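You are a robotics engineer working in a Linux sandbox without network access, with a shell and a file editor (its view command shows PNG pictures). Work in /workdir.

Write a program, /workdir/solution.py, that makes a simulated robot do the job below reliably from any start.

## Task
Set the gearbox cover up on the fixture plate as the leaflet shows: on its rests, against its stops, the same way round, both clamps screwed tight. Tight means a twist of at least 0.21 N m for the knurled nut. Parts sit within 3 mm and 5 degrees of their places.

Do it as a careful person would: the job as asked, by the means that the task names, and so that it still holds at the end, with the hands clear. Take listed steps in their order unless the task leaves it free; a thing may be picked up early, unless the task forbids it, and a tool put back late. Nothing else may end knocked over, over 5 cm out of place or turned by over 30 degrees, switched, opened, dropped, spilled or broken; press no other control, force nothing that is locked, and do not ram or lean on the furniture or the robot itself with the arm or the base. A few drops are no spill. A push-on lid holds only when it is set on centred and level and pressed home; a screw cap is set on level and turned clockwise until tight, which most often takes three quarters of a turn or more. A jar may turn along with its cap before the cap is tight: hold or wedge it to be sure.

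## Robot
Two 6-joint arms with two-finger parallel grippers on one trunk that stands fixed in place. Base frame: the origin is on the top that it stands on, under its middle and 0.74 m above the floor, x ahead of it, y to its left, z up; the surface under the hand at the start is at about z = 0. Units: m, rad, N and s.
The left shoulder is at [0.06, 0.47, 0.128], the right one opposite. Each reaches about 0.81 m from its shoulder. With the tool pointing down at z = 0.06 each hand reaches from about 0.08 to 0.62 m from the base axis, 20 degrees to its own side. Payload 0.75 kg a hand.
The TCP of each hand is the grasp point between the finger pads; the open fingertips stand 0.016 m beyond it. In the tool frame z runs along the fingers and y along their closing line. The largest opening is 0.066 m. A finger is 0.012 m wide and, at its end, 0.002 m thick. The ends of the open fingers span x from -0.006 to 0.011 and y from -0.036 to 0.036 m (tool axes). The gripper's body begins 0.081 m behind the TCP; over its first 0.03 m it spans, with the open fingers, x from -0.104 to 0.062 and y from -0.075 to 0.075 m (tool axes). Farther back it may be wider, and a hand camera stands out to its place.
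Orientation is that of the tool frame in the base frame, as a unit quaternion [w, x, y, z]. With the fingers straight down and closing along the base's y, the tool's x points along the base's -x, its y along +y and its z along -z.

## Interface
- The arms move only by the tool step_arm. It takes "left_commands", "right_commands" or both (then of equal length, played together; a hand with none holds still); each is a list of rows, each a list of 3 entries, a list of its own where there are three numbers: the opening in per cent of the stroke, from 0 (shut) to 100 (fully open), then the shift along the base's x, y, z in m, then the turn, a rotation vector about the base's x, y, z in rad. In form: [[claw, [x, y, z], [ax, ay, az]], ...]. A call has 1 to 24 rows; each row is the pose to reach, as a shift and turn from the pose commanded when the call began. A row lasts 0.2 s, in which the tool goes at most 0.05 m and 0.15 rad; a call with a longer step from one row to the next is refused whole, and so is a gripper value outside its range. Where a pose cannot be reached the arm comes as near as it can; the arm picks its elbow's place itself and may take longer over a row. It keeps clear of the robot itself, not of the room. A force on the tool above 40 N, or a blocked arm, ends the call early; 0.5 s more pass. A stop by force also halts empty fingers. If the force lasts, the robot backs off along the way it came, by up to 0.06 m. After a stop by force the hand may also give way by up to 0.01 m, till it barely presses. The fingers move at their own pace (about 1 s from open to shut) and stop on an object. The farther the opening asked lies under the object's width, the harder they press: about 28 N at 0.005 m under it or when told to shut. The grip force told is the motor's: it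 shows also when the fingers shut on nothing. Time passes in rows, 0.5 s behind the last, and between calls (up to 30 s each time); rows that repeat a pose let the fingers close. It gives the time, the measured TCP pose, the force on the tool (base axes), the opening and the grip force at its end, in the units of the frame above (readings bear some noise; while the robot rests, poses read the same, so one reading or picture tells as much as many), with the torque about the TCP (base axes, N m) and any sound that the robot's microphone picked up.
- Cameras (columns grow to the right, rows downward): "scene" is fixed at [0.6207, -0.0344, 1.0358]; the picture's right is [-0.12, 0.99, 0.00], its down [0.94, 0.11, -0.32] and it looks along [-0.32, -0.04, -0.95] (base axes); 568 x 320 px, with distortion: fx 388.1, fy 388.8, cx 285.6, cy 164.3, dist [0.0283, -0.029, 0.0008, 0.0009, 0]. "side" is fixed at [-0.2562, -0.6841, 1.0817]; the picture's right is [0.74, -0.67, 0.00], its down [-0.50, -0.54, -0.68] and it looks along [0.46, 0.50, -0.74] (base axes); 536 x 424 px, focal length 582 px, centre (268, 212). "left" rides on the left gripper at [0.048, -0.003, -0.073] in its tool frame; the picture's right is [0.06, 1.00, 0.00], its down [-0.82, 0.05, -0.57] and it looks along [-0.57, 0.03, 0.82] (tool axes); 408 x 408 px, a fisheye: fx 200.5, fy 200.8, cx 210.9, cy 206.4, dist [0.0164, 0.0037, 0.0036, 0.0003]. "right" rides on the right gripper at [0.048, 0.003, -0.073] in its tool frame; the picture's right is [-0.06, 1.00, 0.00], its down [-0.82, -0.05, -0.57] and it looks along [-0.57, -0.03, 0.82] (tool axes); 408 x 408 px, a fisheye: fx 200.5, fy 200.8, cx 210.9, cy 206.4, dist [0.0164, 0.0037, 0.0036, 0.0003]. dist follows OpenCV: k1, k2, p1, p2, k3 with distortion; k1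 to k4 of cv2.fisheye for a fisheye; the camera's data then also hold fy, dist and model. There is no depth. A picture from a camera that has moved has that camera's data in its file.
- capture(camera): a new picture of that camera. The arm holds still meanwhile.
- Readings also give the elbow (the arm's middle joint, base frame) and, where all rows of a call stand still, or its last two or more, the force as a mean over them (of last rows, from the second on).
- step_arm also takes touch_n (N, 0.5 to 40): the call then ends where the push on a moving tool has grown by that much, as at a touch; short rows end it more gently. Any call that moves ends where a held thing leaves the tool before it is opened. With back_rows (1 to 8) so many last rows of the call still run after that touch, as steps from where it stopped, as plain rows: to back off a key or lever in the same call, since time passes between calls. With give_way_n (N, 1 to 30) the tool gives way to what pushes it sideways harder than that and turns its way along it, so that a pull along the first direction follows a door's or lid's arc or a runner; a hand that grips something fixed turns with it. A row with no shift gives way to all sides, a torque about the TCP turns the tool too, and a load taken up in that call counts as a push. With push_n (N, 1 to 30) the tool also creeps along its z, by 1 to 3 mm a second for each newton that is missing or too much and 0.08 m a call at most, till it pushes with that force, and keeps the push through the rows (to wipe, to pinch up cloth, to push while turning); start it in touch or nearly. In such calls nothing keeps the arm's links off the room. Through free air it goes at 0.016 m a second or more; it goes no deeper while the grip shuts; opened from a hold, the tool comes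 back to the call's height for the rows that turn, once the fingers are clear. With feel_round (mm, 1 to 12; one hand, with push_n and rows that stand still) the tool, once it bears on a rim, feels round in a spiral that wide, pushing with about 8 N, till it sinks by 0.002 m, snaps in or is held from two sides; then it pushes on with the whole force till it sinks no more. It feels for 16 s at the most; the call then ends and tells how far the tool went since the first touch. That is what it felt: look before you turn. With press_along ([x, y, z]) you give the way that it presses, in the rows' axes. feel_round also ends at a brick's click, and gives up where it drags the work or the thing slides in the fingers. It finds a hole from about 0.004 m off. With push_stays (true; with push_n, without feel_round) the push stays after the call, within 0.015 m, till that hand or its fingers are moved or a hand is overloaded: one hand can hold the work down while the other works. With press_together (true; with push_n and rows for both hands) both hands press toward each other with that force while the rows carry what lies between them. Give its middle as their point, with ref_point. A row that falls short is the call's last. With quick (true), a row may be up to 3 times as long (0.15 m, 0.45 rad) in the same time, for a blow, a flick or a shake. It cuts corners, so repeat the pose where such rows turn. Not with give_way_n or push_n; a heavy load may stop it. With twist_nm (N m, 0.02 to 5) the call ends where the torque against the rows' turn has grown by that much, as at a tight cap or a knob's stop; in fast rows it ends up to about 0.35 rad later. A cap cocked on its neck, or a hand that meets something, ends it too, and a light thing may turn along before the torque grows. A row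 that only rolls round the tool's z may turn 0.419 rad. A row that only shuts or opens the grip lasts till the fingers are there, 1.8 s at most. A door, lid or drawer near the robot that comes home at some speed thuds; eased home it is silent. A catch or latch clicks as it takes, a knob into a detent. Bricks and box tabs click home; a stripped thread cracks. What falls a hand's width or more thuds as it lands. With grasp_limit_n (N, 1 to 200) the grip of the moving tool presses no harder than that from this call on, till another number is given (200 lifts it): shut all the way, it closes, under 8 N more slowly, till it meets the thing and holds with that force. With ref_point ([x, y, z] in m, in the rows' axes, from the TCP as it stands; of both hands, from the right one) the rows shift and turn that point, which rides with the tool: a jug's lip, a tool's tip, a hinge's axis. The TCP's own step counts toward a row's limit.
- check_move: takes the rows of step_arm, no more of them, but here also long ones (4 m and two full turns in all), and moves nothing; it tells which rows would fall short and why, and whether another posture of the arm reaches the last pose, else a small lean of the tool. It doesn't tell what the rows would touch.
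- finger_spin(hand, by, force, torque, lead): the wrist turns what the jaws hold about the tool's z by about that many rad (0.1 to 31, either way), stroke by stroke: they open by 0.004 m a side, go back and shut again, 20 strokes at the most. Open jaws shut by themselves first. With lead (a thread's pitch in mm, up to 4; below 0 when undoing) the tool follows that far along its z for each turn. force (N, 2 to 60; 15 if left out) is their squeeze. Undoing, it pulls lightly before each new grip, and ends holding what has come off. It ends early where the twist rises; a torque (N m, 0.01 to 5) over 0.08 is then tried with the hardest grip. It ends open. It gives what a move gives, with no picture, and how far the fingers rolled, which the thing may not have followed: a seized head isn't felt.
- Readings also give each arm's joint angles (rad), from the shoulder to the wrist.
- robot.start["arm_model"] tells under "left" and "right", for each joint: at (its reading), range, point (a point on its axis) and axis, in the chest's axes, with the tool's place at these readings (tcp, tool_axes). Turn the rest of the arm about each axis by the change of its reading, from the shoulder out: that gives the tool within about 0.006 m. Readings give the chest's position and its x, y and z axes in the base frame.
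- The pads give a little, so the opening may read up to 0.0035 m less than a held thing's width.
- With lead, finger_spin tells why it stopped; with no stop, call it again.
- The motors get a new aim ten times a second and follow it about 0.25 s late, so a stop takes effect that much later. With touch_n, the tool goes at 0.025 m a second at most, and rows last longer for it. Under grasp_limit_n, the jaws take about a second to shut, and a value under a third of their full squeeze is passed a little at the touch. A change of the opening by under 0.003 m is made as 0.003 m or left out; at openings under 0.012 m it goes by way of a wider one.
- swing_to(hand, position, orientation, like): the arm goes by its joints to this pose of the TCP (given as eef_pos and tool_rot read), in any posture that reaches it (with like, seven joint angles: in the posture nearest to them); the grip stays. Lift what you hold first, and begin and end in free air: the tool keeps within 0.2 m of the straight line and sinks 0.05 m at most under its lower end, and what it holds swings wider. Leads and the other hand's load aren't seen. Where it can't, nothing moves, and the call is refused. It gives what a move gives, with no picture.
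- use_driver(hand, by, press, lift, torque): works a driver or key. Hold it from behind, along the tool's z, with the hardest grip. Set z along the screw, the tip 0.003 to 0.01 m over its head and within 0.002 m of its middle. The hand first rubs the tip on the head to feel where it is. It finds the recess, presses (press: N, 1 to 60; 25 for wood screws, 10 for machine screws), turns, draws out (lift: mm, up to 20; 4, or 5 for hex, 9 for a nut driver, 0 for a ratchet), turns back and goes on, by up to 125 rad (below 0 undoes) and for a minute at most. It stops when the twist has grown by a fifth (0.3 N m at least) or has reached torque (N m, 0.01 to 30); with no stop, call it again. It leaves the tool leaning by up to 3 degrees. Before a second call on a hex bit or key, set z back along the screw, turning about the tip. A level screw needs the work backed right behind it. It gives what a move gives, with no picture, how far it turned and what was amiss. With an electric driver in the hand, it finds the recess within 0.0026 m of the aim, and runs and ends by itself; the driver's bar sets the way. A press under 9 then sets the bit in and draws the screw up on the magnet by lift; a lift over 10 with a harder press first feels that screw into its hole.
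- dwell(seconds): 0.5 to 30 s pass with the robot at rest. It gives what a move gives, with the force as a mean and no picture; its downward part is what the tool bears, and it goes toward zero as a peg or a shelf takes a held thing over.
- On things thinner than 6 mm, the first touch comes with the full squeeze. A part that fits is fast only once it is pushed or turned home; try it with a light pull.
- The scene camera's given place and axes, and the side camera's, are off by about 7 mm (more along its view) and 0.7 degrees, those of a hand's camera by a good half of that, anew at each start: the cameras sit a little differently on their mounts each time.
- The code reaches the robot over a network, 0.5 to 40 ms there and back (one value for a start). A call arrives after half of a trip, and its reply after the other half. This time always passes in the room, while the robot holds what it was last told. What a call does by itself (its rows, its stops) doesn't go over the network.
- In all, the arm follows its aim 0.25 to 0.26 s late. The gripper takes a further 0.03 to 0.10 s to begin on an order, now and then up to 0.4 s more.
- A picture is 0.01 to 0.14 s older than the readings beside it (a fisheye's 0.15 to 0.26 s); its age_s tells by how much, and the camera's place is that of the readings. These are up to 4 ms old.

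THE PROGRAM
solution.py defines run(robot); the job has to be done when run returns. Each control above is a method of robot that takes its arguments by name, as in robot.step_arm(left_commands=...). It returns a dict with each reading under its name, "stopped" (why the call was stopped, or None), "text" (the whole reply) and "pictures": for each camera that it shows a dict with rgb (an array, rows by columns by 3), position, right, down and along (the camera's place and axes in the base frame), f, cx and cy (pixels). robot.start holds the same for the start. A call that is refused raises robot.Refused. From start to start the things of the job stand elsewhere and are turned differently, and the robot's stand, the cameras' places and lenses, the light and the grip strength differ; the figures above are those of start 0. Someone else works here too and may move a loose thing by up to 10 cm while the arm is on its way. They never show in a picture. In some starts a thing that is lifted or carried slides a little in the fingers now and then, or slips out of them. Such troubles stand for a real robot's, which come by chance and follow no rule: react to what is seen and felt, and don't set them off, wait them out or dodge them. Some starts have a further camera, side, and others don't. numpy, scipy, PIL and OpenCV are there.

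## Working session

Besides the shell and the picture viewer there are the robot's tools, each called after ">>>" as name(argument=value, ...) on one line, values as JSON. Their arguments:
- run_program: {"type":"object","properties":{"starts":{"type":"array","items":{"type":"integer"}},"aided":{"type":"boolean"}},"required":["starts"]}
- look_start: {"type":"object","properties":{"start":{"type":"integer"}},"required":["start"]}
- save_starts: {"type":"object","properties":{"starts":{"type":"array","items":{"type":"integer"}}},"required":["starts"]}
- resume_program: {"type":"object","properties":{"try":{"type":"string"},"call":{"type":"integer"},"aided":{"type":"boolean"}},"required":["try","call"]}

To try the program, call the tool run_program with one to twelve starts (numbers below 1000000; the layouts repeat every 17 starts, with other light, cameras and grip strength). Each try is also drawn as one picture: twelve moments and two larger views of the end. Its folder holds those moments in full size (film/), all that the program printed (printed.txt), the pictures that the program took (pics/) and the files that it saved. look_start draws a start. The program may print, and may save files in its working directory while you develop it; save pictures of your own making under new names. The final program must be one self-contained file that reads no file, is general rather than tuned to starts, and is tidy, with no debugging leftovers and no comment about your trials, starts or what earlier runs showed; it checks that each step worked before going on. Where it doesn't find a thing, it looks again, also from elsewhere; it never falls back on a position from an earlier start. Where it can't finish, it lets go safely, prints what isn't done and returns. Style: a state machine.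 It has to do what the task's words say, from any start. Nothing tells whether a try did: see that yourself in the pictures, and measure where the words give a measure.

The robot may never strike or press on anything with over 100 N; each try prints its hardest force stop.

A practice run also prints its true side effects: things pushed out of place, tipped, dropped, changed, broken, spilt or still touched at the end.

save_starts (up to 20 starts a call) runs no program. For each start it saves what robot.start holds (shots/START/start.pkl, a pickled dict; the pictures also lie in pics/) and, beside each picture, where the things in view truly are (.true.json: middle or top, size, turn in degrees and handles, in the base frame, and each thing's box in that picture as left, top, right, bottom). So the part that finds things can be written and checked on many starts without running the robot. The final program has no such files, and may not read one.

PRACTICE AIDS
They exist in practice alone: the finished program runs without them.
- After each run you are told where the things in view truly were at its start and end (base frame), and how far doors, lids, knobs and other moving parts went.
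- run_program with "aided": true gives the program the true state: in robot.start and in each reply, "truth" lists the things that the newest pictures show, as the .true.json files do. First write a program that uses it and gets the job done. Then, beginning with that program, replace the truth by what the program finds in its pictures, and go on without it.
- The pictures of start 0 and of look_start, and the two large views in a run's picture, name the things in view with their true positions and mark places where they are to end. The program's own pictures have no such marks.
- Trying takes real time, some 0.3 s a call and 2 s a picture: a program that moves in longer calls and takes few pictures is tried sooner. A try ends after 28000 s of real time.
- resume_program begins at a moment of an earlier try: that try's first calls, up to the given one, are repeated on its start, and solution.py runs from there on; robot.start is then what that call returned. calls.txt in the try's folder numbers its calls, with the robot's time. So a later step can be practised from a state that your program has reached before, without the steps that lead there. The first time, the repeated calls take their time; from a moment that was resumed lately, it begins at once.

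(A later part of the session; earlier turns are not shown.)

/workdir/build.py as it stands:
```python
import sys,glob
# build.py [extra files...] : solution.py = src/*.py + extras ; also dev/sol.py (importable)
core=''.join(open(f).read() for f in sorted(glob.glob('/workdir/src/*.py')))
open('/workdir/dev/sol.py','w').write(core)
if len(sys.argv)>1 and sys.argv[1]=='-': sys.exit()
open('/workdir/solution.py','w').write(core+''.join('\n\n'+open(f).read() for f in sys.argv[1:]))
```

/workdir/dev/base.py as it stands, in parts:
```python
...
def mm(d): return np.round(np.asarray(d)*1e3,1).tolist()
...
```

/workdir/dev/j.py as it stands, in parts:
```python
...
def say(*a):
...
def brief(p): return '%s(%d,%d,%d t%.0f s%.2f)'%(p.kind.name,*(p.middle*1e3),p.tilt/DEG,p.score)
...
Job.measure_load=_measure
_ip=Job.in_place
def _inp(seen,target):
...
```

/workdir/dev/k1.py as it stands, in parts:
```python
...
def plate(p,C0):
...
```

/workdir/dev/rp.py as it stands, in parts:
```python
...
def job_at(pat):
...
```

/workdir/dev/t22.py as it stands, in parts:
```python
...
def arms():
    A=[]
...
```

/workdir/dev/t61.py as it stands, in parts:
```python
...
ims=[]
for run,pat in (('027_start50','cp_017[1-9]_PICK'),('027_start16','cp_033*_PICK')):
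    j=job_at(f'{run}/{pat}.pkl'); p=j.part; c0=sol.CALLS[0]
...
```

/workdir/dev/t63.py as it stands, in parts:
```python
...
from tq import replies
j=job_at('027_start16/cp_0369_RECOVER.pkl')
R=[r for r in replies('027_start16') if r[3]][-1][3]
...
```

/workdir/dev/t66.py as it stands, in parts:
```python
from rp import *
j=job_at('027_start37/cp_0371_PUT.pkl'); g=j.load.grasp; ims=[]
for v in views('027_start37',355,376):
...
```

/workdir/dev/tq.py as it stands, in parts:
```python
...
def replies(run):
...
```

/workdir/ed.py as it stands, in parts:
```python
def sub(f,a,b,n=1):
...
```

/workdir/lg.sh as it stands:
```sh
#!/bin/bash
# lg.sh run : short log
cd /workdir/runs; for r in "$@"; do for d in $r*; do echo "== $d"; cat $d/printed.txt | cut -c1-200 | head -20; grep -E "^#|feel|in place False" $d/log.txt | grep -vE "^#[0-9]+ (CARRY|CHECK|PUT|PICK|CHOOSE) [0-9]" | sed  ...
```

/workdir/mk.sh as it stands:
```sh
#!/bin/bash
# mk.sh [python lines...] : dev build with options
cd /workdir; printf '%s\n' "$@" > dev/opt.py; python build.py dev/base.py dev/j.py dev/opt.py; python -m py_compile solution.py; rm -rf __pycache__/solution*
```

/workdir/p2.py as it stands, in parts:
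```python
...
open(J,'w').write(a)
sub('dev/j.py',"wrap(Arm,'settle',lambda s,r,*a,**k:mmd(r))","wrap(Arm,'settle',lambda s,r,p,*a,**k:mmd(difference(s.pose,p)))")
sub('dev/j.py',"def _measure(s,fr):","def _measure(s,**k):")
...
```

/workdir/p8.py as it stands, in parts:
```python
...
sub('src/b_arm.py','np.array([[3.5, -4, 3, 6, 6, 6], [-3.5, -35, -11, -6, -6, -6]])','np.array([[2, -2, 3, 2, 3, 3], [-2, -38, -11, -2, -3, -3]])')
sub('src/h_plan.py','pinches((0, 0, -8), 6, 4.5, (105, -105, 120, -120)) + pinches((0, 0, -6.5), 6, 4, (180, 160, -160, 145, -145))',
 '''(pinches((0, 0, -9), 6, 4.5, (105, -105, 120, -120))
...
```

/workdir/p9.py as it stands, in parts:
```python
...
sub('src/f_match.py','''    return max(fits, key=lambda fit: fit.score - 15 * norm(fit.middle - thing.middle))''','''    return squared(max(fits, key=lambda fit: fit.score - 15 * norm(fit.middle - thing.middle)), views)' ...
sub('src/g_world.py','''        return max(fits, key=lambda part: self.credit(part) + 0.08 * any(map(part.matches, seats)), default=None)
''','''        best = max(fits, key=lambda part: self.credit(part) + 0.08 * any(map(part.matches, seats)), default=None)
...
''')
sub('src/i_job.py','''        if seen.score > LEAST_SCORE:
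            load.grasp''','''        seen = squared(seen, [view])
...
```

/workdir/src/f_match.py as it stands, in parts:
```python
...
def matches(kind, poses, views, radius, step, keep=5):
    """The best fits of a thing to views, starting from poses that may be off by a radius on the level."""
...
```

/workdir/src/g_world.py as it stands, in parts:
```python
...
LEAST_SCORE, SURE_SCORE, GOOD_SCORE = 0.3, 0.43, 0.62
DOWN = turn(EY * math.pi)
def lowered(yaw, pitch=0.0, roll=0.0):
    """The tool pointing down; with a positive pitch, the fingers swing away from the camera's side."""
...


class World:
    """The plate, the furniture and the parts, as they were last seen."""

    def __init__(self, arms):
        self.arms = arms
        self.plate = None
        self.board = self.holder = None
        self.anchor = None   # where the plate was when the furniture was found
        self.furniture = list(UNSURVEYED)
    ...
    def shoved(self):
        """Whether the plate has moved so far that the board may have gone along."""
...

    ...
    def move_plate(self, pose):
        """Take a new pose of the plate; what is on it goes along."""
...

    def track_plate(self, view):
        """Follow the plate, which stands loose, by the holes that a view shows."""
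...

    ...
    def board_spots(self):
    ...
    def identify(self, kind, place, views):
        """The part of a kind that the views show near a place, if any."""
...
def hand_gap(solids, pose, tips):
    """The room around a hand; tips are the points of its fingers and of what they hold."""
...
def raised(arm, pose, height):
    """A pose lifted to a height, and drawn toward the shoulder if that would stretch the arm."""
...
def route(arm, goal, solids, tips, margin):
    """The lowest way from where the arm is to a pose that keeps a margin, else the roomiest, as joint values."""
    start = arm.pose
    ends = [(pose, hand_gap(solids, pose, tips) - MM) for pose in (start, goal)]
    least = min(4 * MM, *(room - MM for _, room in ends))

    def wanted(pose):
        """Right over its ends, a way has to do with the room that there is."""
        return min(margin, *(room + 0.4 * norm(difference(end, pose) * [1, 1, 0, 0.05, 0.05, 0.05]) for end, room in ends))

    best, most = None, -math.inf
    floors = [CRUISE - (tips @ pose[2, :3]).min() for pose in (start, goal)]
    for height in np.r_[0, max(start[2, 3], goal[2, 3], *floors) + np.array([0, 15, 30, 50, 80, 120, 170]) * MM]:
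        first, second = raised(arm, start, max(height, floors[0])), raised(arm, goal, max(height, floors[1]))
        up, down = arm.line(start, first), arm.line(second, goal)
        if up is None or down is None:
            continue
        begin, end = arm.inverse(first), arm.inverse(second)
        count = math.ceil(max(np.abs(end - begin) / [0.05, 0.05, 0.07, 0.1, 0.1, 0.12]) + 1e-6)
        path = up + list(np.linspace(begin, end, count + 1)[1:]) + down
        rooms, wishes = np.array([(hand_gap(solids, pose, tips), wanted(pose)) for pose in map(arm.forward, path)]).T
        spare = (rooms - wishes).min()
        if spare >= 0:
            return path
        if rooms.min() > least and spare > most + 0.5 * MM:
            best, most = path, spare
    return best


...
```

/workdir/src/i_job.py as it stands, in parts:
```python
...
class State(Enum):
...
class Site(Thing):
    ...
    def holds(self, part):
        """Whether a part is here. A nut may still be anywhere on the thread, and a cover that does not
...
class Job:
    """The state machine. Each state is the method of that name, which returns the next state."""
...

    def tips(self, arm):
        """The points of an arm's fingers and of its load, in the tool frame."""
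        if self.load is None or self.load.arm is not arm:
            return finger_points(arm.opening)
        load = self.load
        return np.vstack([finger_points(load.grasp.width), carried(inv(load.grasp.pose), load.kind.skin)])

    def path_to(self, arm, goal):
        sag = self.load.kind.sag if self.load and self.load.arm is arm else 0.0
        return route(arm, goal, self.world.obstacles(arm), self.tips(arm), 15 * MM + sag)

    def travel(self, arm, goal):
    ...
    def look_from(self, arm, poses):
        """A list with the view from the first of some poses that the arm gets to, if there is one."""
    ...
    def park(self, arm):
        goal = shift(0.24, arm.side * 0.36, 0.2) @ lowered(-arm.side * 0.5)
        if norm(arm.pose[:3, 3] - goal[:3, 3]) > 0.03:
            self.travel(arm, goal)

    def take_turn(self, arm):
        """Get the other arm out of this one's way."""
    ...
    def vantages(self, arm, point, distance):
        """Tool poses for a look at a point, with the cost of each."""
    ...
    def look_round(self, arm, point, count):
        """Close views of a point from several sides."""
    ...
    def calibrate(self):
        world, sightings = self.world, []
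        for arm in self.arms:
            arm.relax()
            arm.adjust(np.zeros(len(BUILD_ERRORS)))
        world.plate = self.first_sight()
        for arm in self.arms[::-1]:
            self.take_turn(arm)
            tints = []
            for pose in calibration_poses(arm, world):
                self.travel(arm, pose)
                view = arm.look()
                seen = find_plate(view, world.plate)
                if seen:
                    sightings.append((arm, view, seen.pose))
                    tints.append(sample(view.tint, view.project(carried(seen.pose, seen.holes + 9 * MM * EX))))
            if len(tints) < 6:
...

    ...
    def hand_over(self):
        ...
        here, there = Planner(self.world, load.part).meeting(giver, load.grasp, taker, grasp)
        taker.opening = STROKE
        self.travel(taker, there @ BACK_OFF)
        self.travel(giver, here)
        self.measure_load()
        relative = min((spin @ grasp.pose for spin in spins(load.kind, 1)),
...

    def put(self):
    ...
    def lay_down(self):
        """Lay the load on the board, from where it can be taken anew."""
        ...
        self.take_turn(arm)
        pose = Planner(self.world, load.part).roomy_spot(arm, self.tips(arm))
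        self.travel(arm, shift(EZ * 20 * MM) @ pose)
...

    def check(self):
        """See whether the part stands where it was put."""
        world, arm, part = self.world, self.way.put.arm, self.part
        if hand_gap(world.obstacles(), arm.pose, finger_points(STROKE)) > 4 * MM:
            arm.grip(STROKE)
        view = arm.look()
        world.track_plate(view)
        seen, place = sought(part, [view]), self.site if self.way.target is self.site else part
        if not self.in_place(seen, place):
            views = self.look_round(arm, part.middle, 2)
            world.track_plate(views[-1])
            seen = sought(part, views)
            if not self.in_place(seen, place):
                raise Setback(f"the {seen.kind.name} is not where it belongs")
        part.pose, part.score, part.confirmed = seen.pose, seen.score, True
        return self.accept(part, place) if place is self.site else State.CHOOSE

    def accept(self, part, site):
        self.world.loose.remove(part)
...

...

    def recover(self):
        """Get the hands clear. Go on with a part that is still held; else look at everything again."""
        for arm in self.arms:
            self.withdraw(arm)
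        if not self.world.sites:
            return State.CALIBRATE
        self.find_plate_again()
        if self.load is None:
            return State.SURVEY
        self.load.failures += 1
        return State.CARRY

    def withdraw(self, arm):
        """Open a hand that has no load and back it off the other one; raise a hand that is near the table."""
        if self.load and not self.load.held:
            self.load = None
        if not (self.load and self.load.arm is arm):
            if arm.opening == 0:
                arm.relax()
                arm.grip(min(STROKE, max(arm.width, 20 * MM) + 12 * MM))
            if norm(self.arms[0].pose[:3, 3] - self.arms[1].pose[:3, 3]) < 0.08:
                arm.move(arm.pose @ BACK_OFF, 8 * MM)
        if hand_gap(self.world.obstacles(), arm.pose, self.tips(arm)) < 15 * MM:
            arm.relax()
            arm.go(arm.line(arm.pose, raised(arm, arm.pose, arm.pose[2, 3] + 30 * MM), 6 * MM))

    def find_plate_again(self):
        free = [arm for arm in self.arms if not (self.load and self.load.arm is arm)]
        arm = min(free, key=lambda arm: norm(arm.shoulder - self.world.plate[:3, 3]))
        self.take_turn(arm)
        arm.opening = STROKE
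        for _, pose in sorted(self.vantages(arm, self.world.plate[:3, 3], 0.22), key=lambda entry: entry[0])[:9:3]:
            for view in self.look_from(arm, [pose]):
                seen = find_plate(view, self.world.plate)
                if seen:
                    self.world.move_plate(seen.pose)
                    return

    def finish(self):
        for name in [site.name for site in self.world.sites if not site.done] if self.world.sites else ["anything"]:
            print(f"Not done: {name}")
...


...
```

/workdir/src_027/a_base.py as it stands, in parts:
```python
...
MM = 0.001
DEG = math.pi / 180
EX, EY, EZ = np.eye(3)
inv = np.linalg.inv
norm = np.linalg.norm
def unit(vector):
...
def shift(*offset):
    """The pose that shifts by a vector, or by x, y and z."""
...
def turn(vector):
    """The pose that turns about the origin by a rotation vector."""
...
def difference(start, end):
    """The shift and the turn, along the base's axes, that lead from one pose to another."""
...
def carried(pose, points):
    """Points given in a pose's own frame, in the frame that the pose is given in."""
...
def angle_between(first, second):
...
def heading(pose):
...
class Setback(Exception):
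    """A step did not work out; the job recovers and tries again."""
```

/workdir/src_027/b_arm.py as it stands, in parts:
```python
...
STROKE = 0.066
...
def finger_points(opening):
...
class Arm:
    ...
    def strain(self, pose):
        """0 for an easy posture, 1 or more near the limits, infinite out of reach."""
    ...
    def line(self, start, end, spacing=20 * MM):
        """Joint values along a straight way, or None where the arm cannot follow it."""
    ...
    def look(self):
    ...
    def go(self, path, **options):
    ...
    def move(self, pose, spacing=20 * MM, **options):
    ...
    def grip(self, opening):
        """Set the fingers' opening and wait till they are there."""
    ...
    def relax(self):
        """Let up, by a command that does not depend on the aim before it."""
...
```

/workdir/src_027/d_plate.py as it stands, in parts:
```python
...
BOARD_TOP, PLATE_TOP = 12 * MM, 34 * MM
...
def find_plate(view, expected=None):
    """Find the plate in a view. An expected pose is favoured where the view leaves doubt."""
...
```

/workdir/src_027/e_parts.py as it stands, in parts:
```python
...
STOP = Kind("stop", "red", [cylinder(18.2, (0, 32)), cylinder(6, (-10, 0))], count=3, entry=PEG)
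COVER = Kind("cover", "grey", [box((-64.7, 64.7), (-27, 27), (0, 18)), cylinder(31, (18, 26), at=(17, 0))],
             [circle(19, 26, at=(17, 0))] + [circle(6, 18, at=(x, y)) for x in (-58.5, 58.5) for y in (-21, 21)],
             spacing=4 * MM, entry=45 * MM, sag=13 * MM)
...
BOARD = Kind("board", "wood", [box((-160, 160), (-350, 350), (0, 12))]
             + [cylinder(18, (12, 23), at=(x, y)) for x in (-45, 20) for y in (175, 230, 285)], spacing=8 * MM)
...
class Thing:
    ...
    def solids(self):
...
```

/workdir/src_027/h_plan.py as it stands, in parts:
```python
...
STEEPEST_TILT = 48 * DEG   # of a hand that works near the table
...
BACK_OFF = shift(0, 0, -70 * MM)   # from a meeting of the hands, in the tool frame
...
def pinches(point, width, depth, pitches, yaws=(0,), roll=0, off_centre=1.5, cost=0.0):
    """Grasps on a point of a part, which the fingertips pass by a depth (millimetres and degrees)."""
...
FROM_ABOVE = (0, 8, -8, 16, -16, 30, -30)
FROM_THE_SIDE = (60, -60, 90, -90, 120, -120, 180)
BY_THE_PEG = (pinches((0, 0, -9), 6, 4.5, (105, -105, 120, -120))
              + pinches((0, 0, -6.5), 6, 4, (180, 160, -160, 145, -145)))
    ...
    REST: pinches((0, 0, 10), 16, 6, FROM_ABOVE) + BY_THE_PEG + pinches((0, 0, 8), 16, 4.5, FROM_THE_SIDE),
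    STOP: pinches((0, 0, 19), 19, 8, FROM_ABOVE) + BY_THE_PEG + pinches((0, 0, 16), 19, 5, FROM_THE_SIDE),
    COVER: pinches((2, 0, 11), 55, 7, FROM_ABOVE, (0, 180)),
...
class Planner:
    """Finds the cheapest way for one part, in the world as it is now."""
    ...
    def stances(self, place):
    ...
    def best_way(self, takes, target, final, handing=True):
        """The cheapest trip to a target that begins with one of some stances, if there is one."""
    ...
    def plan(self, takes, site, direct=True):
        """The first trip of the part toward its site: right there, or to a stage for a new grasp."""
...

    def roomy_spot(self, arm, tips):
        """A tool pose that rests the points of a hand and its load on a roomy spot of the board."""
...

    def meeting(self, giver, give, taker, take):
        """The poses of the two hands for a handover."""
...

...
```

```bash
cd /workdir && cat > p10.py <<'E'
from ed import sub
s=open('src/i_job.py').read()
a=s.index('    def check(self):'); b=s.index('    def accept(self')
s=s[:a]+'''    def check(self):
        """See whether the part stands where it belongs: at a glance, or else from two more sides."""
        world, arm, part = self.world, self.way.put.arm, self.part
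        fitting = self.way.target is self.site
        if hand_gap(world.obstacles(), arm.pose, finger_points(STROKE)) > 4 * MM:
            arm.grip(STROKE)
        for closely in (False, True):
            views = self.look_round(arm, part.middle, 2) if closely else [arm.look()]
            world.track_plate(views[-1])
            seen = sought(part, views)
            if seen.score > LEAST_SCORE and (self.site.holds(seen) if fitting else part.matches(seen)):
                part.pose, part.score, part.confirmed = seen.pose, seen.score, True
                return self.accept(part, self.site) if fitting else State.CHOOSE
        raise Setback(f"the {part.kind.name} is not where it belongs")

'''+s[b:]
open('src/i_job.py','w').write(s)
# --- ways
sub('src/g_world.py','''    least = min(4 * MM, *(room - MM for _, room in ends))
''','''    least = min(4 * MM, *(room - MM for _, room in ends))
    if ends[1][1] < -MM:
        return None
''')
sub('src/i_job.py','''        sag = self.load.kind.sag if self.load and self.load.arm is arm else 0.0
        return route(arm, goal, self.world.obstacles(arm), self.tips(arm), 15 * MM + sag)
''','''        sag = self.load.kind.sag if self.loaded(arm) else 0.0
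        return route(arm, goal, self.obstacles(arm), self.tips(arm), 15 * MM + sag)
''')
sub('src/i_job.py','''    def tips(self, arm):
        """The points of an arm's fingers and of its load, in the tool frame."""
        if self.load is None or self.load.arm is not arm:
            return''','''    def loaded(self, arm):
        return self.load is not None and self.load.arm is arm

    def obstacles(self, arm):
        """All that an arm must keep clear of, the other one's load included."""
        return self.world.obstacles(arm) + (self.load.part.solids if self.load and not self.loaded(arm) else [])

    def tips(self, arm):
        """The points of an arm's fingers and of its load, in the tool frame."""
        if not self.loaded(arm):
            return''')
sub('src/i_job.py','''        goal = shift(0.24, arm.side * 0.36, 0.2) @ lowered(-arm.side * 0.5)
        if norm(arm.pose[:3, 3] - goal[:3, 3]) > 0.03:
            self.travel(arm, goal)
''','''        if norm(difference(arm.pose, parking(arm))[:3]) > 0.03:
            self.travel(arm, parking(arm))
''')
sub('src/g_world.py','''class World:''','''def parking(arm):
    """Where a hand waits while the other one works."""
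    return shift(0.24, arm.side * 0.36, 0.2) @ lowered(-arm.side * 0.5)


class World:''')
sub('src/i_job.py','''        taker.opening = STROKE
        self.travel(taker, there @ BACK_OFF)
        self.travel(giver, here)
''','''        self.take_turn(giver)
        self.travel(giver, here)
        taker.opening = STROKE
        self.travel(taker, there @ BACK_OFF)
''')
s=open('src/i_job.py').read()
a=s.index('    def recover(self):'); b=s.index('    def finish(self')
s=s[:a]+'''    def recover(self):
        """Get the hands clear. Go on with a part that is still held; else look at everything again."""
        self.clear_hands()
        if not self.world.sites:
            return State.CALIBRATE
        if self.load:
            self.load.failures += 1
            self.sight_plate(self.load.arm.look())
            return State.CARRY
        arm = min(self.arms, key=lambda arm: norm(arm.shoulder - self.world.plate[:3, 3]))
        self.take_turn(arm)
        arm.opening = STROKE
        for _, pose in sorted(self.vantages(arm, self.world.plate[:3, 3], 0.22), key=lambda entry: entry[0])[:9:3]:
            if any(map(self.sight_plate, self.look_from(arm, [pose]))):
                break
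        return State.SURVEY

    def sight_plate(self, view):
        """Find the plate in a view, even if it was shoved. Tells whether it was seen."""
        seen = find_plate(view, self.world.plate)
        if seen:
            self.world.move_plate(seen.pose)
        return seen is not None

    def clear_hands(self):
        if self.load and not self.load.held:
            self.load = None
        for arm in sorted(self.arms, key=self.loaded):
            self.withdraw(arm)

    def withdraw(self, arm):
        """Open a hand that has no load and back it off the other one; raise a hand that is near the table,
        and move one that is boxed in to where it has more room."""
        if not self.loaded(arm):
            if arm.opening == 0:
                arm.relax()
                arm.grip(min(STROKE, max(arm.width, 20 * MM) + 12 * MM))
            if norm(self.arms[0].pose[:3, 3] - self.arms[1].pose[:3, 3]) < 0.08:
                arm.move(arm.pose @ BACK_OFF, 8 * MM)
        if hand_gap(self.world.obstacles(), arm.pose, self.tips(arm)) < 15 * MM:
            arm.relax()
            arm.go(arm.line(arm.pose, raised(arm, arm.pose, arm.pose[2, 3] + 30 * MM), 6 * MM) or [])
        if self.path_to(arm, parking(arm)) is None:
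            steps = [shift(40 * MM * unit(np.array(way))) @ arm.pose for way in itertools.product((-1, 0, 1), repeat=3)]
            arm.move(max((pose for pose in steps if arm.line(arm.pose, pose)), default=arm.pose,
                         key=lambda pose: hand_gap(self.obstacles(arm), pose, self.tips(arm)) - 0.005 * arm.strain(pose)))

'''+s[b:]
s=s.replace('''        for arm in self.arms:
            self.withdraw(arm)
        if self.load:
            self.lay_down()''','''        self.clear_hands()
        if self.load:
            self.lay_down()''')
open('src/i_job.py','w').write(s)
# --- grasps and laying down
sub('src/h_plan.py','''    STOP: pinches((0, 0, 19), 19, 8, FROM_ABOVE) + BY_THE_PEG + pinches((0, 0, 16), 19, 5, FROM_THE_SIDE),''','''    STOP: (pinches((0, 0, 19), 19, 8, FROM_ABOVE) + BY_THE_PEG + pinches((0, 0, 16), 19, 5, FROM_THE_SIDE)
           + pinches((0, 0, 6), 19, 5, (105, -105, 120, -120), cost=0.7)),''')
s=open('src/h_plan.py').read()
a=s.index('    def roomy_spot('); b=s.index('    def meeting(')
s=s[:a]+'''    def roomy_spot(self, arm, grasp, tips, site):
        """A tool pose that rests a hand's load on a near and roomy spot of the board, if possible so that
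        there is a way from there to its site."""
        attitude = arm.pose if angle_between(arm.pose[:3, 2], -EZ) < STEEPEST_TILT else DOWN
        standing = [solid for solid in self.solids if solid.pose[2, 3] > BOARD_TOP]
        options = []
        for spot, yaw in itertools.product(self.world.board_spots(), range(0, 360, 45)):
            pose = turn(EZ * yaw * DEG) @ attitude
            pose[:3, 3] = spot - EZ * (tips @ pose[2, :3]).min()
            room = hand_gap(standing, pose, tips) if arm.strain(pose) < 1 else 0.0
            if room > 3 * MM:
                within = (BOARD.solids[0].half - np.abs(carried(inv(self.world.board.pose), spot)))[:2].min()
                options.append((arm.strain(pose) + 6 * norm(spot - self.part.middle)
                                - 100 * min(room, 20 * MM) - 30 * min(within, 70 * MM), pose))
        if not options:
            raise Setback(f"there is no room for the {self.kind.name} on the board")
        poses = [pose for _, pose in sorted(options, key=lambda option: option[0])]
        return next((pose for pose in poses[:12] if site is not None
                     and self.best_way(self.stances(Thing(self.kind, pose @ inv(grasp.pose))), site, True)), poses[0])

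'''+s[b:]
open('src/h_plan.py','w').write(s)
sub('src/i_job.py','roomy_spot(arm, self.tips(arm))','roomy_spot(arm, load.grasp, self.tips(arm), self.site)')
sub('src/h_plan.py','''        return next((pose for pose in poses[:12] if site is not None
                     and self.best_way(''','''        return next((pose for pose in poses[:12]
                     if self.best_way(''')
sub('dev/j.py','_ip=Job.in_place','''_so=sought
def sought(part,views):
    s=_so(part,views); say('    #%d sought %.2f'%(CALLS[0],s.score),mm(s.middle-part.middle),'tilt %.1f'%(s.tilt/DEG),'' if s.kind.round else 'yaw %.1f'%(difference(part.pose,s.pose)[5]/DEG)); return s
_ip=Job.in_place''')
E
python p10.py && python build.py - && cd dev && cat > t67.py <<'E'
from ds import *
from tq import replies
def at(run,name):
    j=job_at(f'{run}/{name}.pkl'); c=sol.CALLS[0]
    j.link.readings=[r for r in replies(run) if r[3] and r[0]<=c][-1][3]; return j
for run,name in (('027_start50','cp_0186_LAY_DOWN'),('027_start16','cp_0349_LAY_DOWN')):
    j=at(run,name); l=j.load; t=time.time(); P=Planner(j.world,l.part)
    pose=P.roomy_spot(l.arm,l.grasp,j.tips(l.arm),j.site); th=Thing(l.kind,pose@inv(l.grasp.pose))
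    w=P.best_way(P.stances(th),j.site,True)
    print(run,brief(l.part),'->',brief(th),'%.0fs'%(time.time()-t),w and w.cost, 'board',mm(j.world.board.middle))
j=at('027_start16','cp_0338_PICK'); P=Planner(j.world,j.part); w=P.plan(P.stances(j.part),j.site); print(w.cost,w.take.grasp.width,w.take.grasp.slant/DEG,w.put and w.put.grasp.slant/DEG)
j=at('027_start16','cp_0369_RECOVER'); a=j.arms[0]
print([j.path_to(x,parking(x)) is None for x in j.arms])
j=job_at('027_start37/cp_0355_INSPECT.pkl'); V=views('027_start37',355,362); t=time.time()
s=j.world.identify(COVER,j.part.middle,V); print(brief(s),heading(s.pose)/DEG,time.time()-t)
E
python t67.py
```

```text
027_start50 rest(366,205,49 t86 s0.00) -> rest(244,173,20 t86 s0.00) 4s 2.9069309108301162 board [324.8, -86.6, 6.0]
027_start16 stop(368,174,46 t88 s0.00) -> stop(242,172,21 t88 s0.00) 4s 2.954615215334638 board [324.9, -87.2, 6.0]
4.188115058086758 0.019 104.9999999999693 0.00011459665254114654
[True, False]
cover(421,144,20 t0 s0.78) 93.97843920958343 1.0243935585021973
```

```bash
cd /workdir && ./mk.sh "UNTIL=lambda j:j.setbacks>=9"
```

```text
(no output)
```

>>> run_program(starts=[16,43,50,37,33,27,29,17], aided=true)

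```text
start 16: the program ran to its end; ended at 1401 s after 691 calls; force stops 0; side effects: none; picture: runs/028_start16/film.png
truly, at the start (base frame, m): fixture plate middle [0.292, -0.09, 0.054], turned -90.0 degrees; rest button middle [0.269, 0.1, 0.025], turned 8.0 degrees; rest button middle [0.446, 0.243, 0.025], turned -155.0 degrees; rest button middle [0.299, 0.244, 0.025], turned -62.0 degrees; stop post middle [0.448, -0.129, 0.033], turned 155.0 degrees; stop post middle [0.363, 0.169, 0.022], turned 111.0 degrees; stop post middle [0.315, 0.157, 0.021], turned 114.0 degrees; cast gearbox cover middle [0.422, 0.14, 0.025], turned 93.0 degrees; heel clamp middle [0.38, -0.28, 0.041], turned -90.0 degrees; heel clamp middle [0.38, -0.36, 0.041], turned -90.0 degrees; knurled nut middle [0.272, -0.28, 0.02], turned -90.0 degrees; knurled nut middle [0.275, -0.449, 0.013], turned 1.0 degrees; measuring fixture kit board middle [0.322, -0.09, 0.012], turned -90.0 degrees; clamp holder middle [0.382, -0.32, 0.036], turned -90.0 degrees; leaflet middle [0.589, -0.05, 0.133], turned -90.0 degrees; red test lead middle [0.356, 0.315, 0.003]
truly, at the end (base frame, m): fixture plate middle [0.292, -0.09, 0.054], turned -90.0 degrees; rest button middle [0.28, -0.14, 0.037], turned 76.0 degrees; rest button middle [0.305, -0.09, 0.037], turned 131.0 degrees; rest button middle [0.28, -0.04, 0.037], turned -15.0 degrees; stop post middle [0.304, -0.014, 0.046], turned 165.0 degrees; stop post middle [0.33, -0.14, 0.045], turned 22.0 degrees; stop post middle [0.33, -0.04, 0.045], turned -77.0 degrees; cast gearbox cover middle [0.293, -0.088, 0.063], turned -91.0 degrees; heel clamp middle [0.254, -0.14, 0.055], turned -90.0 degrees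; heel clamp middle [0.253, -0.039, 0.055], turned -90.0 degrees; knurled nut middle [0.255, -0.04, 0.083], turned -105.0 degrees; knurled nut middle [0.255, -0.14, 0.083], turned 68.0 degrees; yellow banana plug middle [0.202, 0.38, 0.006], turned -90.0 degrees; red banana plug middle [0.202, 0.335, 0.006], turned -90.0 degrees; yellow banana plug middle [0.202, 0.42, 0.006], turned -90.0 degrees; red banana plug middle [0.202, 0.295, 0.006], turned -90.0 degrees

start 43: the program ran to its end; ended at 1496 s after 664 calls; force stops 0; side effects: fixture cover is still touched; picture: runs/028_start43/film.png
truly, at the start (base frame, m): fixture plate middle [0.342, -0.04, 0.054], turned -90.0 degrees; rest button middle [0.334, 0.158, 0.02], turned -163.0 degrees; rest button middle [0.476, 0.283, 0.025], turned -48.0 degrees; rest button middle [0.604, 0.251, 0.008], turned -122.0 degrees; stop post middle [0.477, -0.061, 0.033], turned -21.0 degrees; stop post middle [0.322, 0.223, 0.033], turned 75.0 degrees; stop post middle [0.433, 0.321, 0.021], turned -156.0 degrees; cast gearbox cover middle [0.472, 0.19, 0.025], turned 93.0 degrees; heel clamp middle [0.43, -0.23, 0.041], turned -90.0 degrees; heel clamp middle [0.43, -0.31, 0.041], turned -90.0 degrees; knurled nut middle [0.391, -0.399, 0.013], turned 89.0 degrees; knurled nut middle [0.356, -0.307, 0.02], turned -42.0 degrees; measuring fixture kit board middle [0.372, -0.04, 0.012], turned -90.0 degrees; clamp holder middle [0.432, -0.27, 0.036], turned -90.0 degrees; red banana plug middle [0.252, 0.345, 0.006], turned -90.0 degrees; leaflet middle [0.639, 0.0, 0.133], turned -90.0 degrees
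truly, at the end (base frame, m): fixture plate middle [0.342, -0.04, 0.054], turned -90.0 degrees; rest button middle [0.329, -0.09, 0.037], turned -55.0 degrees; rest button middle [0.33, 0.01, 0.037], turned 164.0 degrees; rest button middle [0.36, -0.05, 0.048], turned 100.0 degrees; stop post middle [0.38, -0.09, 0.045], turned -20.0 degrees; stop post middle [0.355, 0.035, 0.045], turned 75.0 degrees; stop post middle [0.38, 0.01, 0.045], turned -157.0 degrees; cast gearbox cover middle [0.343, -0.046, 0.074], turned -90.0 degrees; heel clamp middle [0.43, -0.23, 0.041], turned -90.0 degrees; heel clamp middle [0.43, -0.31, 0.041], turned -90.0 degrees; knurled nut middle [0.391, -0.399, 0.013], turned 88.0 degrees; knurled nut middle [0.356, -0.307, 0.02], turned -42.0 degrees; measuring fixture kit board middle [0.372, -0.04, 0.012], turned -90.0 degrees; black banana plug middle [0.252, -0.425, 0.006], turned -90.0 degrees; black banana plug middle [0.252, -0.465, 0.006], turned -90.0 degrees; clamp holder middle [0.432, -0.27, 0.036], turned -90.0 degrees
CHOOSE: no rest is in sight
PICK: the fingers missed the rest
PUT: the cover does not go down to its seat
PUT: the cover does not go down to its seat
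PUT: the cover does not go down to its seat
PUT: the cover does not go down to its seat
CHECK: the cover is not where it belongs
PUT: the cover does not go down to its seat

start 50: the program ran to its end; ended at 1783 s after 885 calls; force stops 0; side effects: none; picture: runs/028_start50/film.png
truly, at the start (base frame, m): fixture plate middle [0.292, -0.09, 0.054], turned -90.0 degrees; rest button middle [0.269, 0.1, 0.025], turned 8.0 degrees; rest button middle [0.446, 0.243, 0.025], turned -155.0 degrees; rest button middle [0.299, 0.244, 0.025], turned -62.0 degrees; stop post middle [0.448, -0.129, 0.033], turned 155.0 degrees; stop post middle [0.363, 0.169, 0.022], turned 111.0 degrees; stop post middle [0.315, 0.157, 0.021], turned 114.0 degrees; cast gearbox cover middle [0.422, 0.14, 0.025], turned 93.0 degrees; heel clamp middle [0.38, -0.28, 0.041], turned -90.0 degrees; heel clamp middle [0.38, -0.36, 0.041], turned -90.0 degrees; knurled nut middle [0.272, -0.28, 0.02], turned -90.0 degrees; knurled nut middle [0.275, -0.449, 0.013], turned 1.0 degrees; measuring fixture kit board middle [0.322, -0.09, 0.012], turned -90.0 degrees; red test lead middle [0.356, 0.315, 0.003]; clamp holder middle [0.382, -0.32, 0.036], turned -90.0 degrees; red banana plug middle [0.202, 0.295, 0.006], turned -90.0 degrees
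truly, at the end (base frame, m): fixture plate middle [0.292, -0.09, 0.054], turned -90.0 degrees; rest button middle [0.28, -0.04, 0.037], turned -111.0 degrees; rest button middle [0.28, -0.14, 0.037], turned 83.0 degrees; rest button middle [0.304, -0.09, 0.037], turned -153.0 degrees; stop post middle [0.305, -0.014, 0.046], turned 165.0 degrees; stop post middle [0.33, -0.14, 0.045], turned 76.0 degrees; stop post middle [0.33, -0.04, 0.045], turned -75.0 degrees; cast gearbox cover middle [0.293, -0.087, 0.063], turned -91.0 degrees; heel clamp middle [0.253, -0.139, 0.055], turned -90.0 degrees; heel clamp middle [0.254, -0.039, 0.055], turned -90.0 degrees; knurled nut middle [0.255, -0.04, 0.083], turned -45.0 degrees; knurled nut middle [0.255, -0.14, 0.083], turned 31.0 degrees; yellow banana plug middle [0.202, 0.38, 0.006], turned -90.0 degrees; red banana plug middle [0.202, 0.335, 0.006], turned -90.0 degrees; yellow banana plug middle [0.202, 0.42, 0.006], turned -90.0 degrees; red banana plug middle [0.202, 0.295, 0.006], turned -90.0 degrees
HAND_OVER: the left arm was stopped: stopped in row 6 (left hand): the held thing left the tool; the commanded pose is now the measured one
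PICK: the right arm was stopped: stopped in row 6 (right hand): the held thing left the tool; the commanded pose is now the measured one

start 37: the program ran to its end; ended at 1515 s after 713 calls; force stops 0; side effects: none; picture: runs/028_start37/film.png
truly, at the start (base frame, m): fixture plate middle [0.292, -0.09, 0.054], turned -90.0 degrees; rest button middle [0.243, 0.211, 0.02], turned -110.0 degrees; rest button middle [0.268, 0.05, 0.02], turned -23.0 degrees; rest button middle [0.476, 0.215, 0.025], turned 165.0 degrees; stop post middle [0.328, 0.101, 0.021], turned 154.0 degrees; stop post middle [0.389, 0.285, 0.012], turned -14.0 degrees; stop post middle [0.305, 0.188, 0.033], turned 38.0 degrees; cast gearbox cover middle [0.422, 0.14, 0.025], turned 93.0 degrees; heel clamp middle [0.38, -0.28, 0.041], turned -90.0 degrees; heel clamp middle [0.38, -0.36, 0.041], turned -90.0 degrees; knurled nut middle [0.272, -0.245, 0.02], turned 22.0 degrees; knurled nut middle [0.363, -0.454, 0.013], turned -2.0 degrees; measuring fixture kit board middle [0.322, -0.09, 0.012], turned -90.0 degrees; leaflet middle [0.589, -0.05, 0.133], turned -90.0 degrees; clamp holder middle [0.382, -0.32, 0.036], turned -90.0 degrees; red test lead middle [0.356, 0.315, 0.003]
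truly, at the end (base frame, m): fixture plate middle [0.292, -0.09, 0.054], turned -90.0 degrees; rest button middle [0.28, -0.14, 0.037], turned -57.0 degrees; rest button middle [0.304, -0.091, 0.037], turned -105.0 degrees; rest button middle [0.28, -0.04, 0.037], turned 166.0 degrees; stop post middle [0.33, -0.04, 0.045], turned -124.0 degrees; stop post middle [0.33, -0.14, 0.045], turned 168.0 degrees; stop post middle [0.304, -0.014, 0.046], turned -14.0 degrees; cast gearbox cover middle [0.292, -0.088, 0.063], turned -90.0 degrees; heel clamp middle [0.253, -0.14, 0.055], turned -90.0 degrees; heel clamp middle [0.252, -0.041, 0.055], turned -90.0 degrees; knurled nut middle [0.255, -0.04, 0.083], turned -3.0 degrees; knurled nut middle [0.255, -0.14, 0.083], turned 84.0 degrees; yellow banana plug middle [0.202, 0.38, 0.006], turned -90.0 degrees; red banana plug middle [0.202, 0.335, 0.006], turned -90.0 degrees; yellow banana plug middle [0.202, 0.42, 0.006], turned -90.0 degrees; red banana plug middle [0.202, 0.295, 0.006], turned -90.0 degrees
PUT: something is in the way of the left hand

start 33: the program ran to its end; ended at 1527 s after 766 calls; force stops 0; side effects: none; picture: runs/028_start33/film.png
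truly, at the start (base frame, m): fixture plate middle [0.292, -0.09, 0.054], turned -90.0 degrees; rest button middle [0.269, 0.1, 0.025], turned 8.0 degrees; rest button middle [0.446, 0.243, 0.025], turned -155.0 degrees; rest button middle [0.299, 0.244, 0.025], turned -62.0 degrees; stop post middle [0.448, -0.129, 0.033], turned 155.0 degrees; stop post middle [0.363, 0.169, 0.022], turned 111.0 degrees; stop post middle [0.315, 0.157, 0.021], turned 114.0 degrees; cast gearbox cover middle [0.422, 0.14, 0.025], turned 93.0 degrees; heel clamp middle [0.38, -0.28, 0.041], turned -90.0 degrees; heel clamp middle [0.38, -0.36, 0.041], turned -90.0 degrees; knurled nut middle [0.272, -0.28, 0.02], turned -90.0 degrees; knurled nut middle [0.275, -0.449, 0.013], turned 1.0 degrees; measuring fixture kit board middle [0.322, -0.09, 0.012], turned -90.0 degrees; clamp holder middle [0.382, -0.32, 0.036], turned -90.0 degrees; red test lead middle [0.356, 0.315, 0.003]; leaflet middle [0.589, -0.05, 0.133], turned -90.0 degrees
truly, at the end (base frame, m): fixture plate middle [0.292, -0.09, 0.054], turned -90.0 degrees; rest button middle [0.28, -0.14, 0.037], turned 70.0 degrees; rest button middle [0.279, -0.04, 0.037], turned -124.0 degrees; rest button middle [0.304, -0.09, 0.037], turned -153.0 degrees; stop post middle [0.305, -0.014, 0.046], turned 165.0 degrees; stop post middle [0.33, -0.14, 0.045], turned 22.0 degrees; stop post middle [0.33, -0.04, 0.045], turned -72.0 degrees; cast gearbox cover middle [0.293, -0.088, 0.063], turned -91.0 degrees; heel clamp middle [0.253, -0.139, 0.055], turned -90.0 degrees; heel clamp middle [0.253, -0.04, 0.055], turned -90.0 degrees; knurled nut middle [0.255, -0.04, 0.083], turned -158.0 degrees; knurled nut middle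 [0.255, -0.14, 0.083], turned 146.0 degrees; yellow banana plug middle [0.202, 0.38, 0.006], turned -90.0 degrees; red banana plug middle [0.202, 0.335, 0.006], turned -90.0 degrees; yellow banana plug middle [0.202, 0.42, 0.006], turned -90.0 degrees; red banana plug middle [0.202, 0.295, 0.006], turned -90.0 degrees
PICK: the right arm was stopped: stopped in row 6 (right hand): the held thing left the tool; the commanded pose is now the measured one

start 27: the program ran to its end; ended at 1502 s after 709 calls; force stops 0; side effects: none; picture: runs/028_start27/film.png
truly, at the start (base frame, m): fixture plate middle [0.342, -0.09, 0.054], turned -90.0 degrees; rest button middle [0.405, 0.207, 0.025], turned -116.0 degrees; rest button middle [0.363, 0.162, 0.025], turned -72.0 degrees; rest button middle [0.384, 0.269, 0.013], turned 164.0 degrees; stop post middle [0.497, -0.076, 0.033], turned 44.0 degrees; stop post middle [0.322, 0.216, 0.033], turned -121.0 degrees; stop post middle [0.484, 0.245, 0.033], turned 143.0 degrees; cast gearbox cover middle [0.472, 0.14, 0.025], turned 93.0 degrees; heel clamp middle [0.43, -0.28, 0.041], turned -90.0 degrees; heel clamp middle [0.43, -0.36, 0.041], turned -90.0 degrees; knurled nut middle [0.45, -0.449, 0.013], turned 121.0 degrees; knurled nut middle [0.363, -0.455, 0.013], turned -5.0 degrees; measuring fixture kit board middle [0.372, -0.09, 0.012], turned -90.0 degrees; red banana plug middle [0.252, 0.295, 0.006], turned -90.0 degrees; clamp holder middle [0.432, -0.32, 0.036], turned -90.0 degrees; red test lead middle [0.406, 0.315, 0.003]
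truly, at the end (base frame, m): fixture plate middle [0.342, -0.09, 0.054], turned -90.0 degrees; rest button middle [0.329, -0.14, 0.037], turned 146.0 degrees; rest button middle [0.354, -0.091, 0.037], turned -108.0 degrees; rest button middle [0.329, -0.04, 0.037], turned -61.0 degrees; stop post middle [0.38, -0.14, 0.045], turned 45.0 degrees; stop post middle [0.354, -0.014, 0.046], turned -78.0 degrees; stop post middle [0.38, -0.04, 0.045], turned 162.0 degrees; cast gearbox cover middle [0.343, -0.088, 0.063], turned -90.0 degrees; heel clamp middle [0.303, -0.14, 0.055], turned -90.0 degrees; heel clamp middle [0.302, -0.041, 0.055], turned -90.0 degrees; knurled nut middle [0.305, -0.04, 0.083], turned -35.0 degrees; knurled nut middle [0.305, -0.14, 0.083], turned -43.0 degrees; yellow banana plug middle [0.252, 0.38, 0.006], turned -90.0 degrees; red banana plug middle [0.252, 0.335, 0.006], turned -90.0 degrees; red banana plug middle [0.252, 0.295, 0.006], turned -90.0 degrees; black banana plug middle [0.252, -0.475, 0.006], turned -90.0 degrees

start 29: the program ran to its end; ended at 2031 s after 1024 calls; force stops 0; side effects: none; picture: runs/028_start29/film.png
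truly, at the start (base frame, m): fixture plate middle [0.342, -0.09, 0.054], turned -90.0 degrees; rest button middle [0.439, 0.272, 0.013], turned -69.0 degrees; rest button middle [0.373, 0.254, 0.025], turned -127.0 degrees; rest button middle [0.593, 0.203, 0.013], turned 83.0 degrees; stop post middle [0.345, 0.129, 0.022], turned -59.0 degrees; stop post middle [0.39, 0.215, 0.033], turned -9.0 degrees; stop post middle [0.335, 0.241, 0.033], turned -124.0 degrees; cast gearbox cover middle [0.472, 0.14, 0.025], turned 93.0 degrees; heel clamp middle [0.43, -0.28, 0.041], turned -90.0 degrees; heel clamp middle [0.43, -0.36, 0.041], turned -90.0 degrees; knurled nut middle [0.321, -0.306, 0.02], turned -95.0 degrees; knurled nut middle [0.504, -0.403, 0.02], turned 83.0 degrees; measuring fixture kit board middle [0.372, -0.09, 0.012], turned -90.0 degrees; clamp holder middle [0.432, -0.32, 0.036], turned -90.0 degrees; red banana plug middle [0.252, 0.295, 0.006], turned -90.0 degrees; red test lead middle [0.406, 0.315, 0.003]
truly, at the end (base frame, m): fixture plate middle [0.342, -0.09, 0.054], turned -90.0 degrees; rest button middle [0.329, -0.04, 0.037], turned -99.0 degrees; rest button middle [0.329, -0.141, 0.037], turned 143.0 degrees; rest button middle [0.354, -0.091, 0.037], turned 53.0 degrees; stop post middle [0.38, -0.14, 0.045], turned -164.0 degrees; stop post middle [0.38, -0.04, 0.045], turned 14.0 degrees; stop post middle [0.354, -0.014, 0.046], turned -105.0 degrees; cast gearbox cover middle [0.342, -0.088, 0.063], turned -90.0 degrees; heel clamp middle [0.303, -0.14, 0.055], turned -90.0 degrees; heel clamp middle [0.303, -0.04, 0.055], turned -90.0 degrees; knurled nut middle [0.304, -0.14, 0.083], turned -168.0 degrees; knurled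 nut middle [0.304, -0.04, 0.083], turned 92.0 degrees; yellow banana plug middle [0.252, 0.38, 0.006], turned -90.0 degrees; red banana plug middle [0.252, 0.335, 0.006], turned -90.0 degrees; yellow banana plug middle [0.252, 0.42, 0.006], turned -90.0 degrees; red banana plug middle [0.252, 0.295, 0.006], turned -90.0 degrees
TIGHTEN: the nut does not get tight
PICK: the right arm was stopped: stopped in row 4 (right hand): the held thing left the tool; the commanded pose is now the measured one
CHOOSE: no nut is in sight

start 17: the program ran to its end; ended at 1589 s after 768 calls; force stops 0; side effects: none; picture: runs/028_start17/film.png
truly, at the start (base frame, m): fixture plate middle [0.342, -0.09, 0.054], turned -90.0 degrees; rest button middle [0.327, 0.085, 0.026], turned -90.0 degrees; rest button middle [0.422, 0.332, 0.008], turned 5.0 degrees; rest button middle [0.376, 0.24, 0.025], turned -126.0 degrees; stop post middle [0.473, -0.146, 0.033], turned 104.0 degrees; stop post middle [0.415, 0.164, 0.033], turned -68.0 degrees; stop post middle [0.564, 0.188, 0.009], turned 89.0 degrees; cast gearbox cover middle [0.472, 0.14, 0.025], turned 93.0 degrees; heel clamp middle [0.43, -0.28, 0.041], turned -90.0 degrees; heel clamp middle [0.43, -0.36, 0.041], turned -90.0 degrees; knurled nut middle [0.501, -0.34, 0.02], turned 93.0 degrees; knurled nut middle [0.359, -0.454, 0.013], turned 177.0 degrees; measuring fixture kit board middle [0.372, -0.09, 0.012], turned -90.0 degrees; clamp holder middle [0.432, -0.32, 0.036], turned -90.0 degrees; red banana plug middle [0.252, 0.295, 0.006], turned -90.0 degrees; red test lead middle [0.406, 0.316, 0.003]
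truly, at the end (base frame, m): fixture plate middle [0.342, -0.09, 0.054], turned -90.0 degrees; rest button middle [0.329, -0.141, 0.037], turned -14.0 degrees; rest button middle [0.354, -0.091, 0.037], turned -57.0 degrees; rest button middle [0.329, -0.041, 0.037], turned 159.0 degrees; stop post middle [0.355, -0.014, 0.046], turned 124.0 degrees; stop post middle [0.38, -0.04, 0.045], turned -49.0 degrees; stop post middle [0.38, -0.14, 0.045], turned -42.0 degrees; cast gearbox cover middle [0.343, -0.088, 0.063], turned -90.0 degrees; heel clamp middle [0.303, -0.14, 0.055], turned -90.0 degrees; heel clamp middle [0.302, -0.04, 0.055], turned -90.0 degrees; knurled nut middle [0.305, -0.14, 0.083], turned 94.0 degrees; knurled nut middle [0.305, -0.04, 0.083], turned -136.0 degrees; yellow banana plug middle [0.252, 0.38, 0.006], turned -90.0 degrees; red banana plug middle [0.252, 0.335, 0.006], turned -90.0 degrees; yellow banana plug middle [0.252, 0.42, 0.006], turned -90.0 degrees; red banana plug middle [0.252, 0.295, 0.006], turned -90.0 degrees
```

```bash
cd /workdir; W=150 ./lg.sh 028_start43 | head -60
```

```text
== 028_start43
CHOOSE: no rest is in sight
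PICK: the fingers missed the rest
PUT: the cover does not go down to its seat
PUT: the cover does not go down to its seat
PUT: the cover does not go down to its seat
PUT: the cover does not go down to its seat
CHECK: the cover is not where it belongs
PUT: the cover does not go down to its seat
#0 CALIBRATE t=106 [0.7, -2.1, 0.0, 0.0, 0.0, 0.5]
#50 SURVEY t=193 cover(472,192,21 t0 s0.73) clamp(432,-228,58 t0 s0.79) clamp(433,-308,58 t0 s0.78) stop(321,223,38 t0 s0.91) stop(478,-58,38 t0 s0.80
#94 INSPECT t=246 rest at C3 <- rest(475,284,30 t0 s0.83) L0>L0 site 0.2 err[1.5, -0.3, 0.7] t0/0
#129 INSPECT t=333 rest at C7 <- rest(335,153,19 t89 s0.51) L105>R0 site 3.9 err[0.5, -0.3, -0.7] t89/90
#147 HAND_OVER t=401 
#174 INSPECT t=451 rest at D5 <- rest(599,256,9 t92 s0.70) None err[1.5, -0.2, 1.6] t92/90
#193 LAY_DOWN SETBACK t=484 
#198 INSPECT t=512 rest at D5 <- rest(473,16,20 t91 s0.43) R120>L16 site 5.9 err[-0.7, -0.3, 0.8] t91/90
#207 CHOOSE SETBACK t=512 rest at D5 <- rest(473,16,20 t91 s0.43) R120>L16 site 5.9
#207 RECOVER t=522 
#209 SURVEY t=658 cover(472,190,21 t0 s0.68) clamp(432,-228,58 t0 s0.71) clamp(433,-308,58 t0 s0.70) stop(321,224,38 t0 s0.79) stop(478,-58,38 t0 s0.7
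#276 INSPECT t=698 rest at D5 <- rest(473,19,21 t71 s0.46) R30>R30 site 5.9 err[1.3, 10.9, 0.1] t71/90
#283 PICK SETBACK t=729 
#295 RECOVER t=735 
#299 SURVEY t=827 cover(471,191,21 t0 s0.78) clamp(432,-228,58 t0 s0.83) clamp(433,-308,58 t0 s0.79) stop(321,224,38 t0 s0.85) stop(431,321,26 t0 s0.8
#343 INSPECT t=865 rest at D5 <- rest(478,29,20 t68 s0.50) R30>R30 site 5.2 err[7.2, 18.5, -1.1] t68/90
#380 INSPECT t=955 stop at D2 <- stop(321,223,38 t0 s0.93) L0>L0 site 0.0 err[1.1, 0.3, 0.6] t0/0
#412 INSPECT t=1012 stop at E3 <- stop(432,322,26 t0 s0.89) L8>L8 site 0.4 err[1.2, -0.2, 0.4] t0/0
#444 INSPECT t=1077 stop at E7 <- stop(478,-58,38 t0 s0.85) R8>R8 site 1.2 err[-0.1, 0.2, 0.4] t0/0
#475 INSPECT t=1131 cover <- cover(471,191,21 t0 s0.79) L16>L16 site 1.5 err[0.9, -0.5, 0.2] t0/0
#491 PUT SETBACK t=1167 
#500 RECOVER t=1170 
#503 PUT SETBACK t=1184 
#512 RECOVER t=1187 
#541 PUT SETBACK t=1250 
#552 RECOVER t=1253 
#555 PUT SETBACK t=1266 
#563 RECOVER t=1269 
#579 CHECK SETBACK t=1308 
#585 RECOVER t=1320 
#589 SURVEY t=1402 cover(475,101,21 t0 s0.63) clamp(432,-228,58 t0 s0.77) clamp(433,-308,58 t0 s0.71) nut(394,-399,14 t55 s0.53) nut(359,-305,22 t0 s0
#631 INSPECT t=1455 cover <- cover(474,101,21 t0 s0.78) L16>L16 site 1.3 err[0.9, -0.2, 0.4] t0/0
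#649 PUT SETBACK t=1496 
```

```bash
cd /workdir && W=130 ./lg.sh 028_start29 | tail -24; grep -B8 "PUT SETBACK" runs/028_start37/log.txt | cut -c1-150
```

```text
#213 INSPECT t=505 rest at D5 <- rest(590,197,7 t177 s0.73) L160>R0 site 2.7 err[-1.8, 1.3, -0.5] t177/180
#233 HAND_OVER t=574 
#263 INSPECT t=618 stop at D2 <- stop(333,237,37 t0 s0.94) L8>L8 site 0.6 err[-1.5, 0.5, -0.1] t0/0
#297 INSPECT t=683 stop at E3 <- stop(388,210,37 t0 s0.92) L16>L16 site 1.6 err[-1.4, 0.7, -0.4] t0/0
#334 INSPECT t=746 stop at E7 <- stop(347,127,21 t90 s0.74) L105>R0 site 8.0 err[-0.9, 0.2, -0.5] t90/90
#351 HAND_OVER t=807 
#386 INSPECT t=874 cover <- cover(469,135,20 t0 s0.77) L0>L0 stage[229.4, 107.0, 21.0] 3.5 err[-1.1, 1.0, -0.6] t0/0
#442 INSPECT t=999 clamp at B3 <- clamp(423,-365,57 t0 s0.83) R0>R0 site 0.3 err[-0.6, 0.2, -0.7] t0/0
#469 INSPECT t=1057 clamp at B7 <- clamp(424,-285,58 t0 s0.82) R0>R0 site 0.3 err[-0.6, 0.0, 0.1] t0/0
#500 INSPECT t=1113 nut at B3 <- nut(496,-408,21 t0 s0.75) R0>R0 site 0.0 err[-0.8, 0.3, -1.1] t0/0
#533 TIGHTEN t=1281 
#610 INSPECT t=1295 nut at B7 <- nut(314,-310,21 t0 s0.76) R0>R0 site 0.0 err[-0.7, 0.1, -1.2] t0/0
#641 TIGHTEN SETBACK t=1550 
#803 RECOVER t=1556 
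#807 SURVEY t=1634 nut(301,-144,93 t0 s0.80)
#849 PICK SETBACK t=1652 
#858 RECOVER t=1663 
#864 SURVEY t=1763 
#910 CHOOSE SETBACK t=1763 nut at B7 <- nut(301,-144,93 t0 s0.80) R0>R0 site 0.0
#910 RECOVER t=1785 
#915 SURVEY t=1937 nut(300,-144,86 t0 s0.55)
#983 INSPECT t=1977 nut at B7 <- nut(300,-144,86 t0 s0.70) R0>R0 site 0.0 err[0.2, -0.0, 0.7] t0/0
#993 TIGHTEN t=2025 
#1023 FINISH t=2031 
#361 INSPECT 7s cpu t=859 cover <- cover(421,143,20 t0 s0.77) L16>L16 site 2.1 err[0.3, -0.2, -0.7] t0/0
    #371+1 grip left 66 -> 66.0 
    #372+1 settle [-0.8, 0.5, -0.6, 0.2, 0.4, -0.1]
    #373+1 settle [-0.4, -0.6, 0.2, 0.1, -0.1, 0.2]
    #374+1 grip left 0 -> 54.5 
    #376 in hand [4.3, 0.1, 10.2] change [-0.1, 0.1, 0.0, 0.0, -0.0, 0.0] err[0.2, 0.5, -0.8] t0/0
#369 PICK 0s cpu t=874 
#377 CARRY 0s cpu t=874 cover <- cover(421,143,20 t0 s0.77) L16>L16 site 1.8
#377 PUT SETBACK 0s cpu t=886 
```

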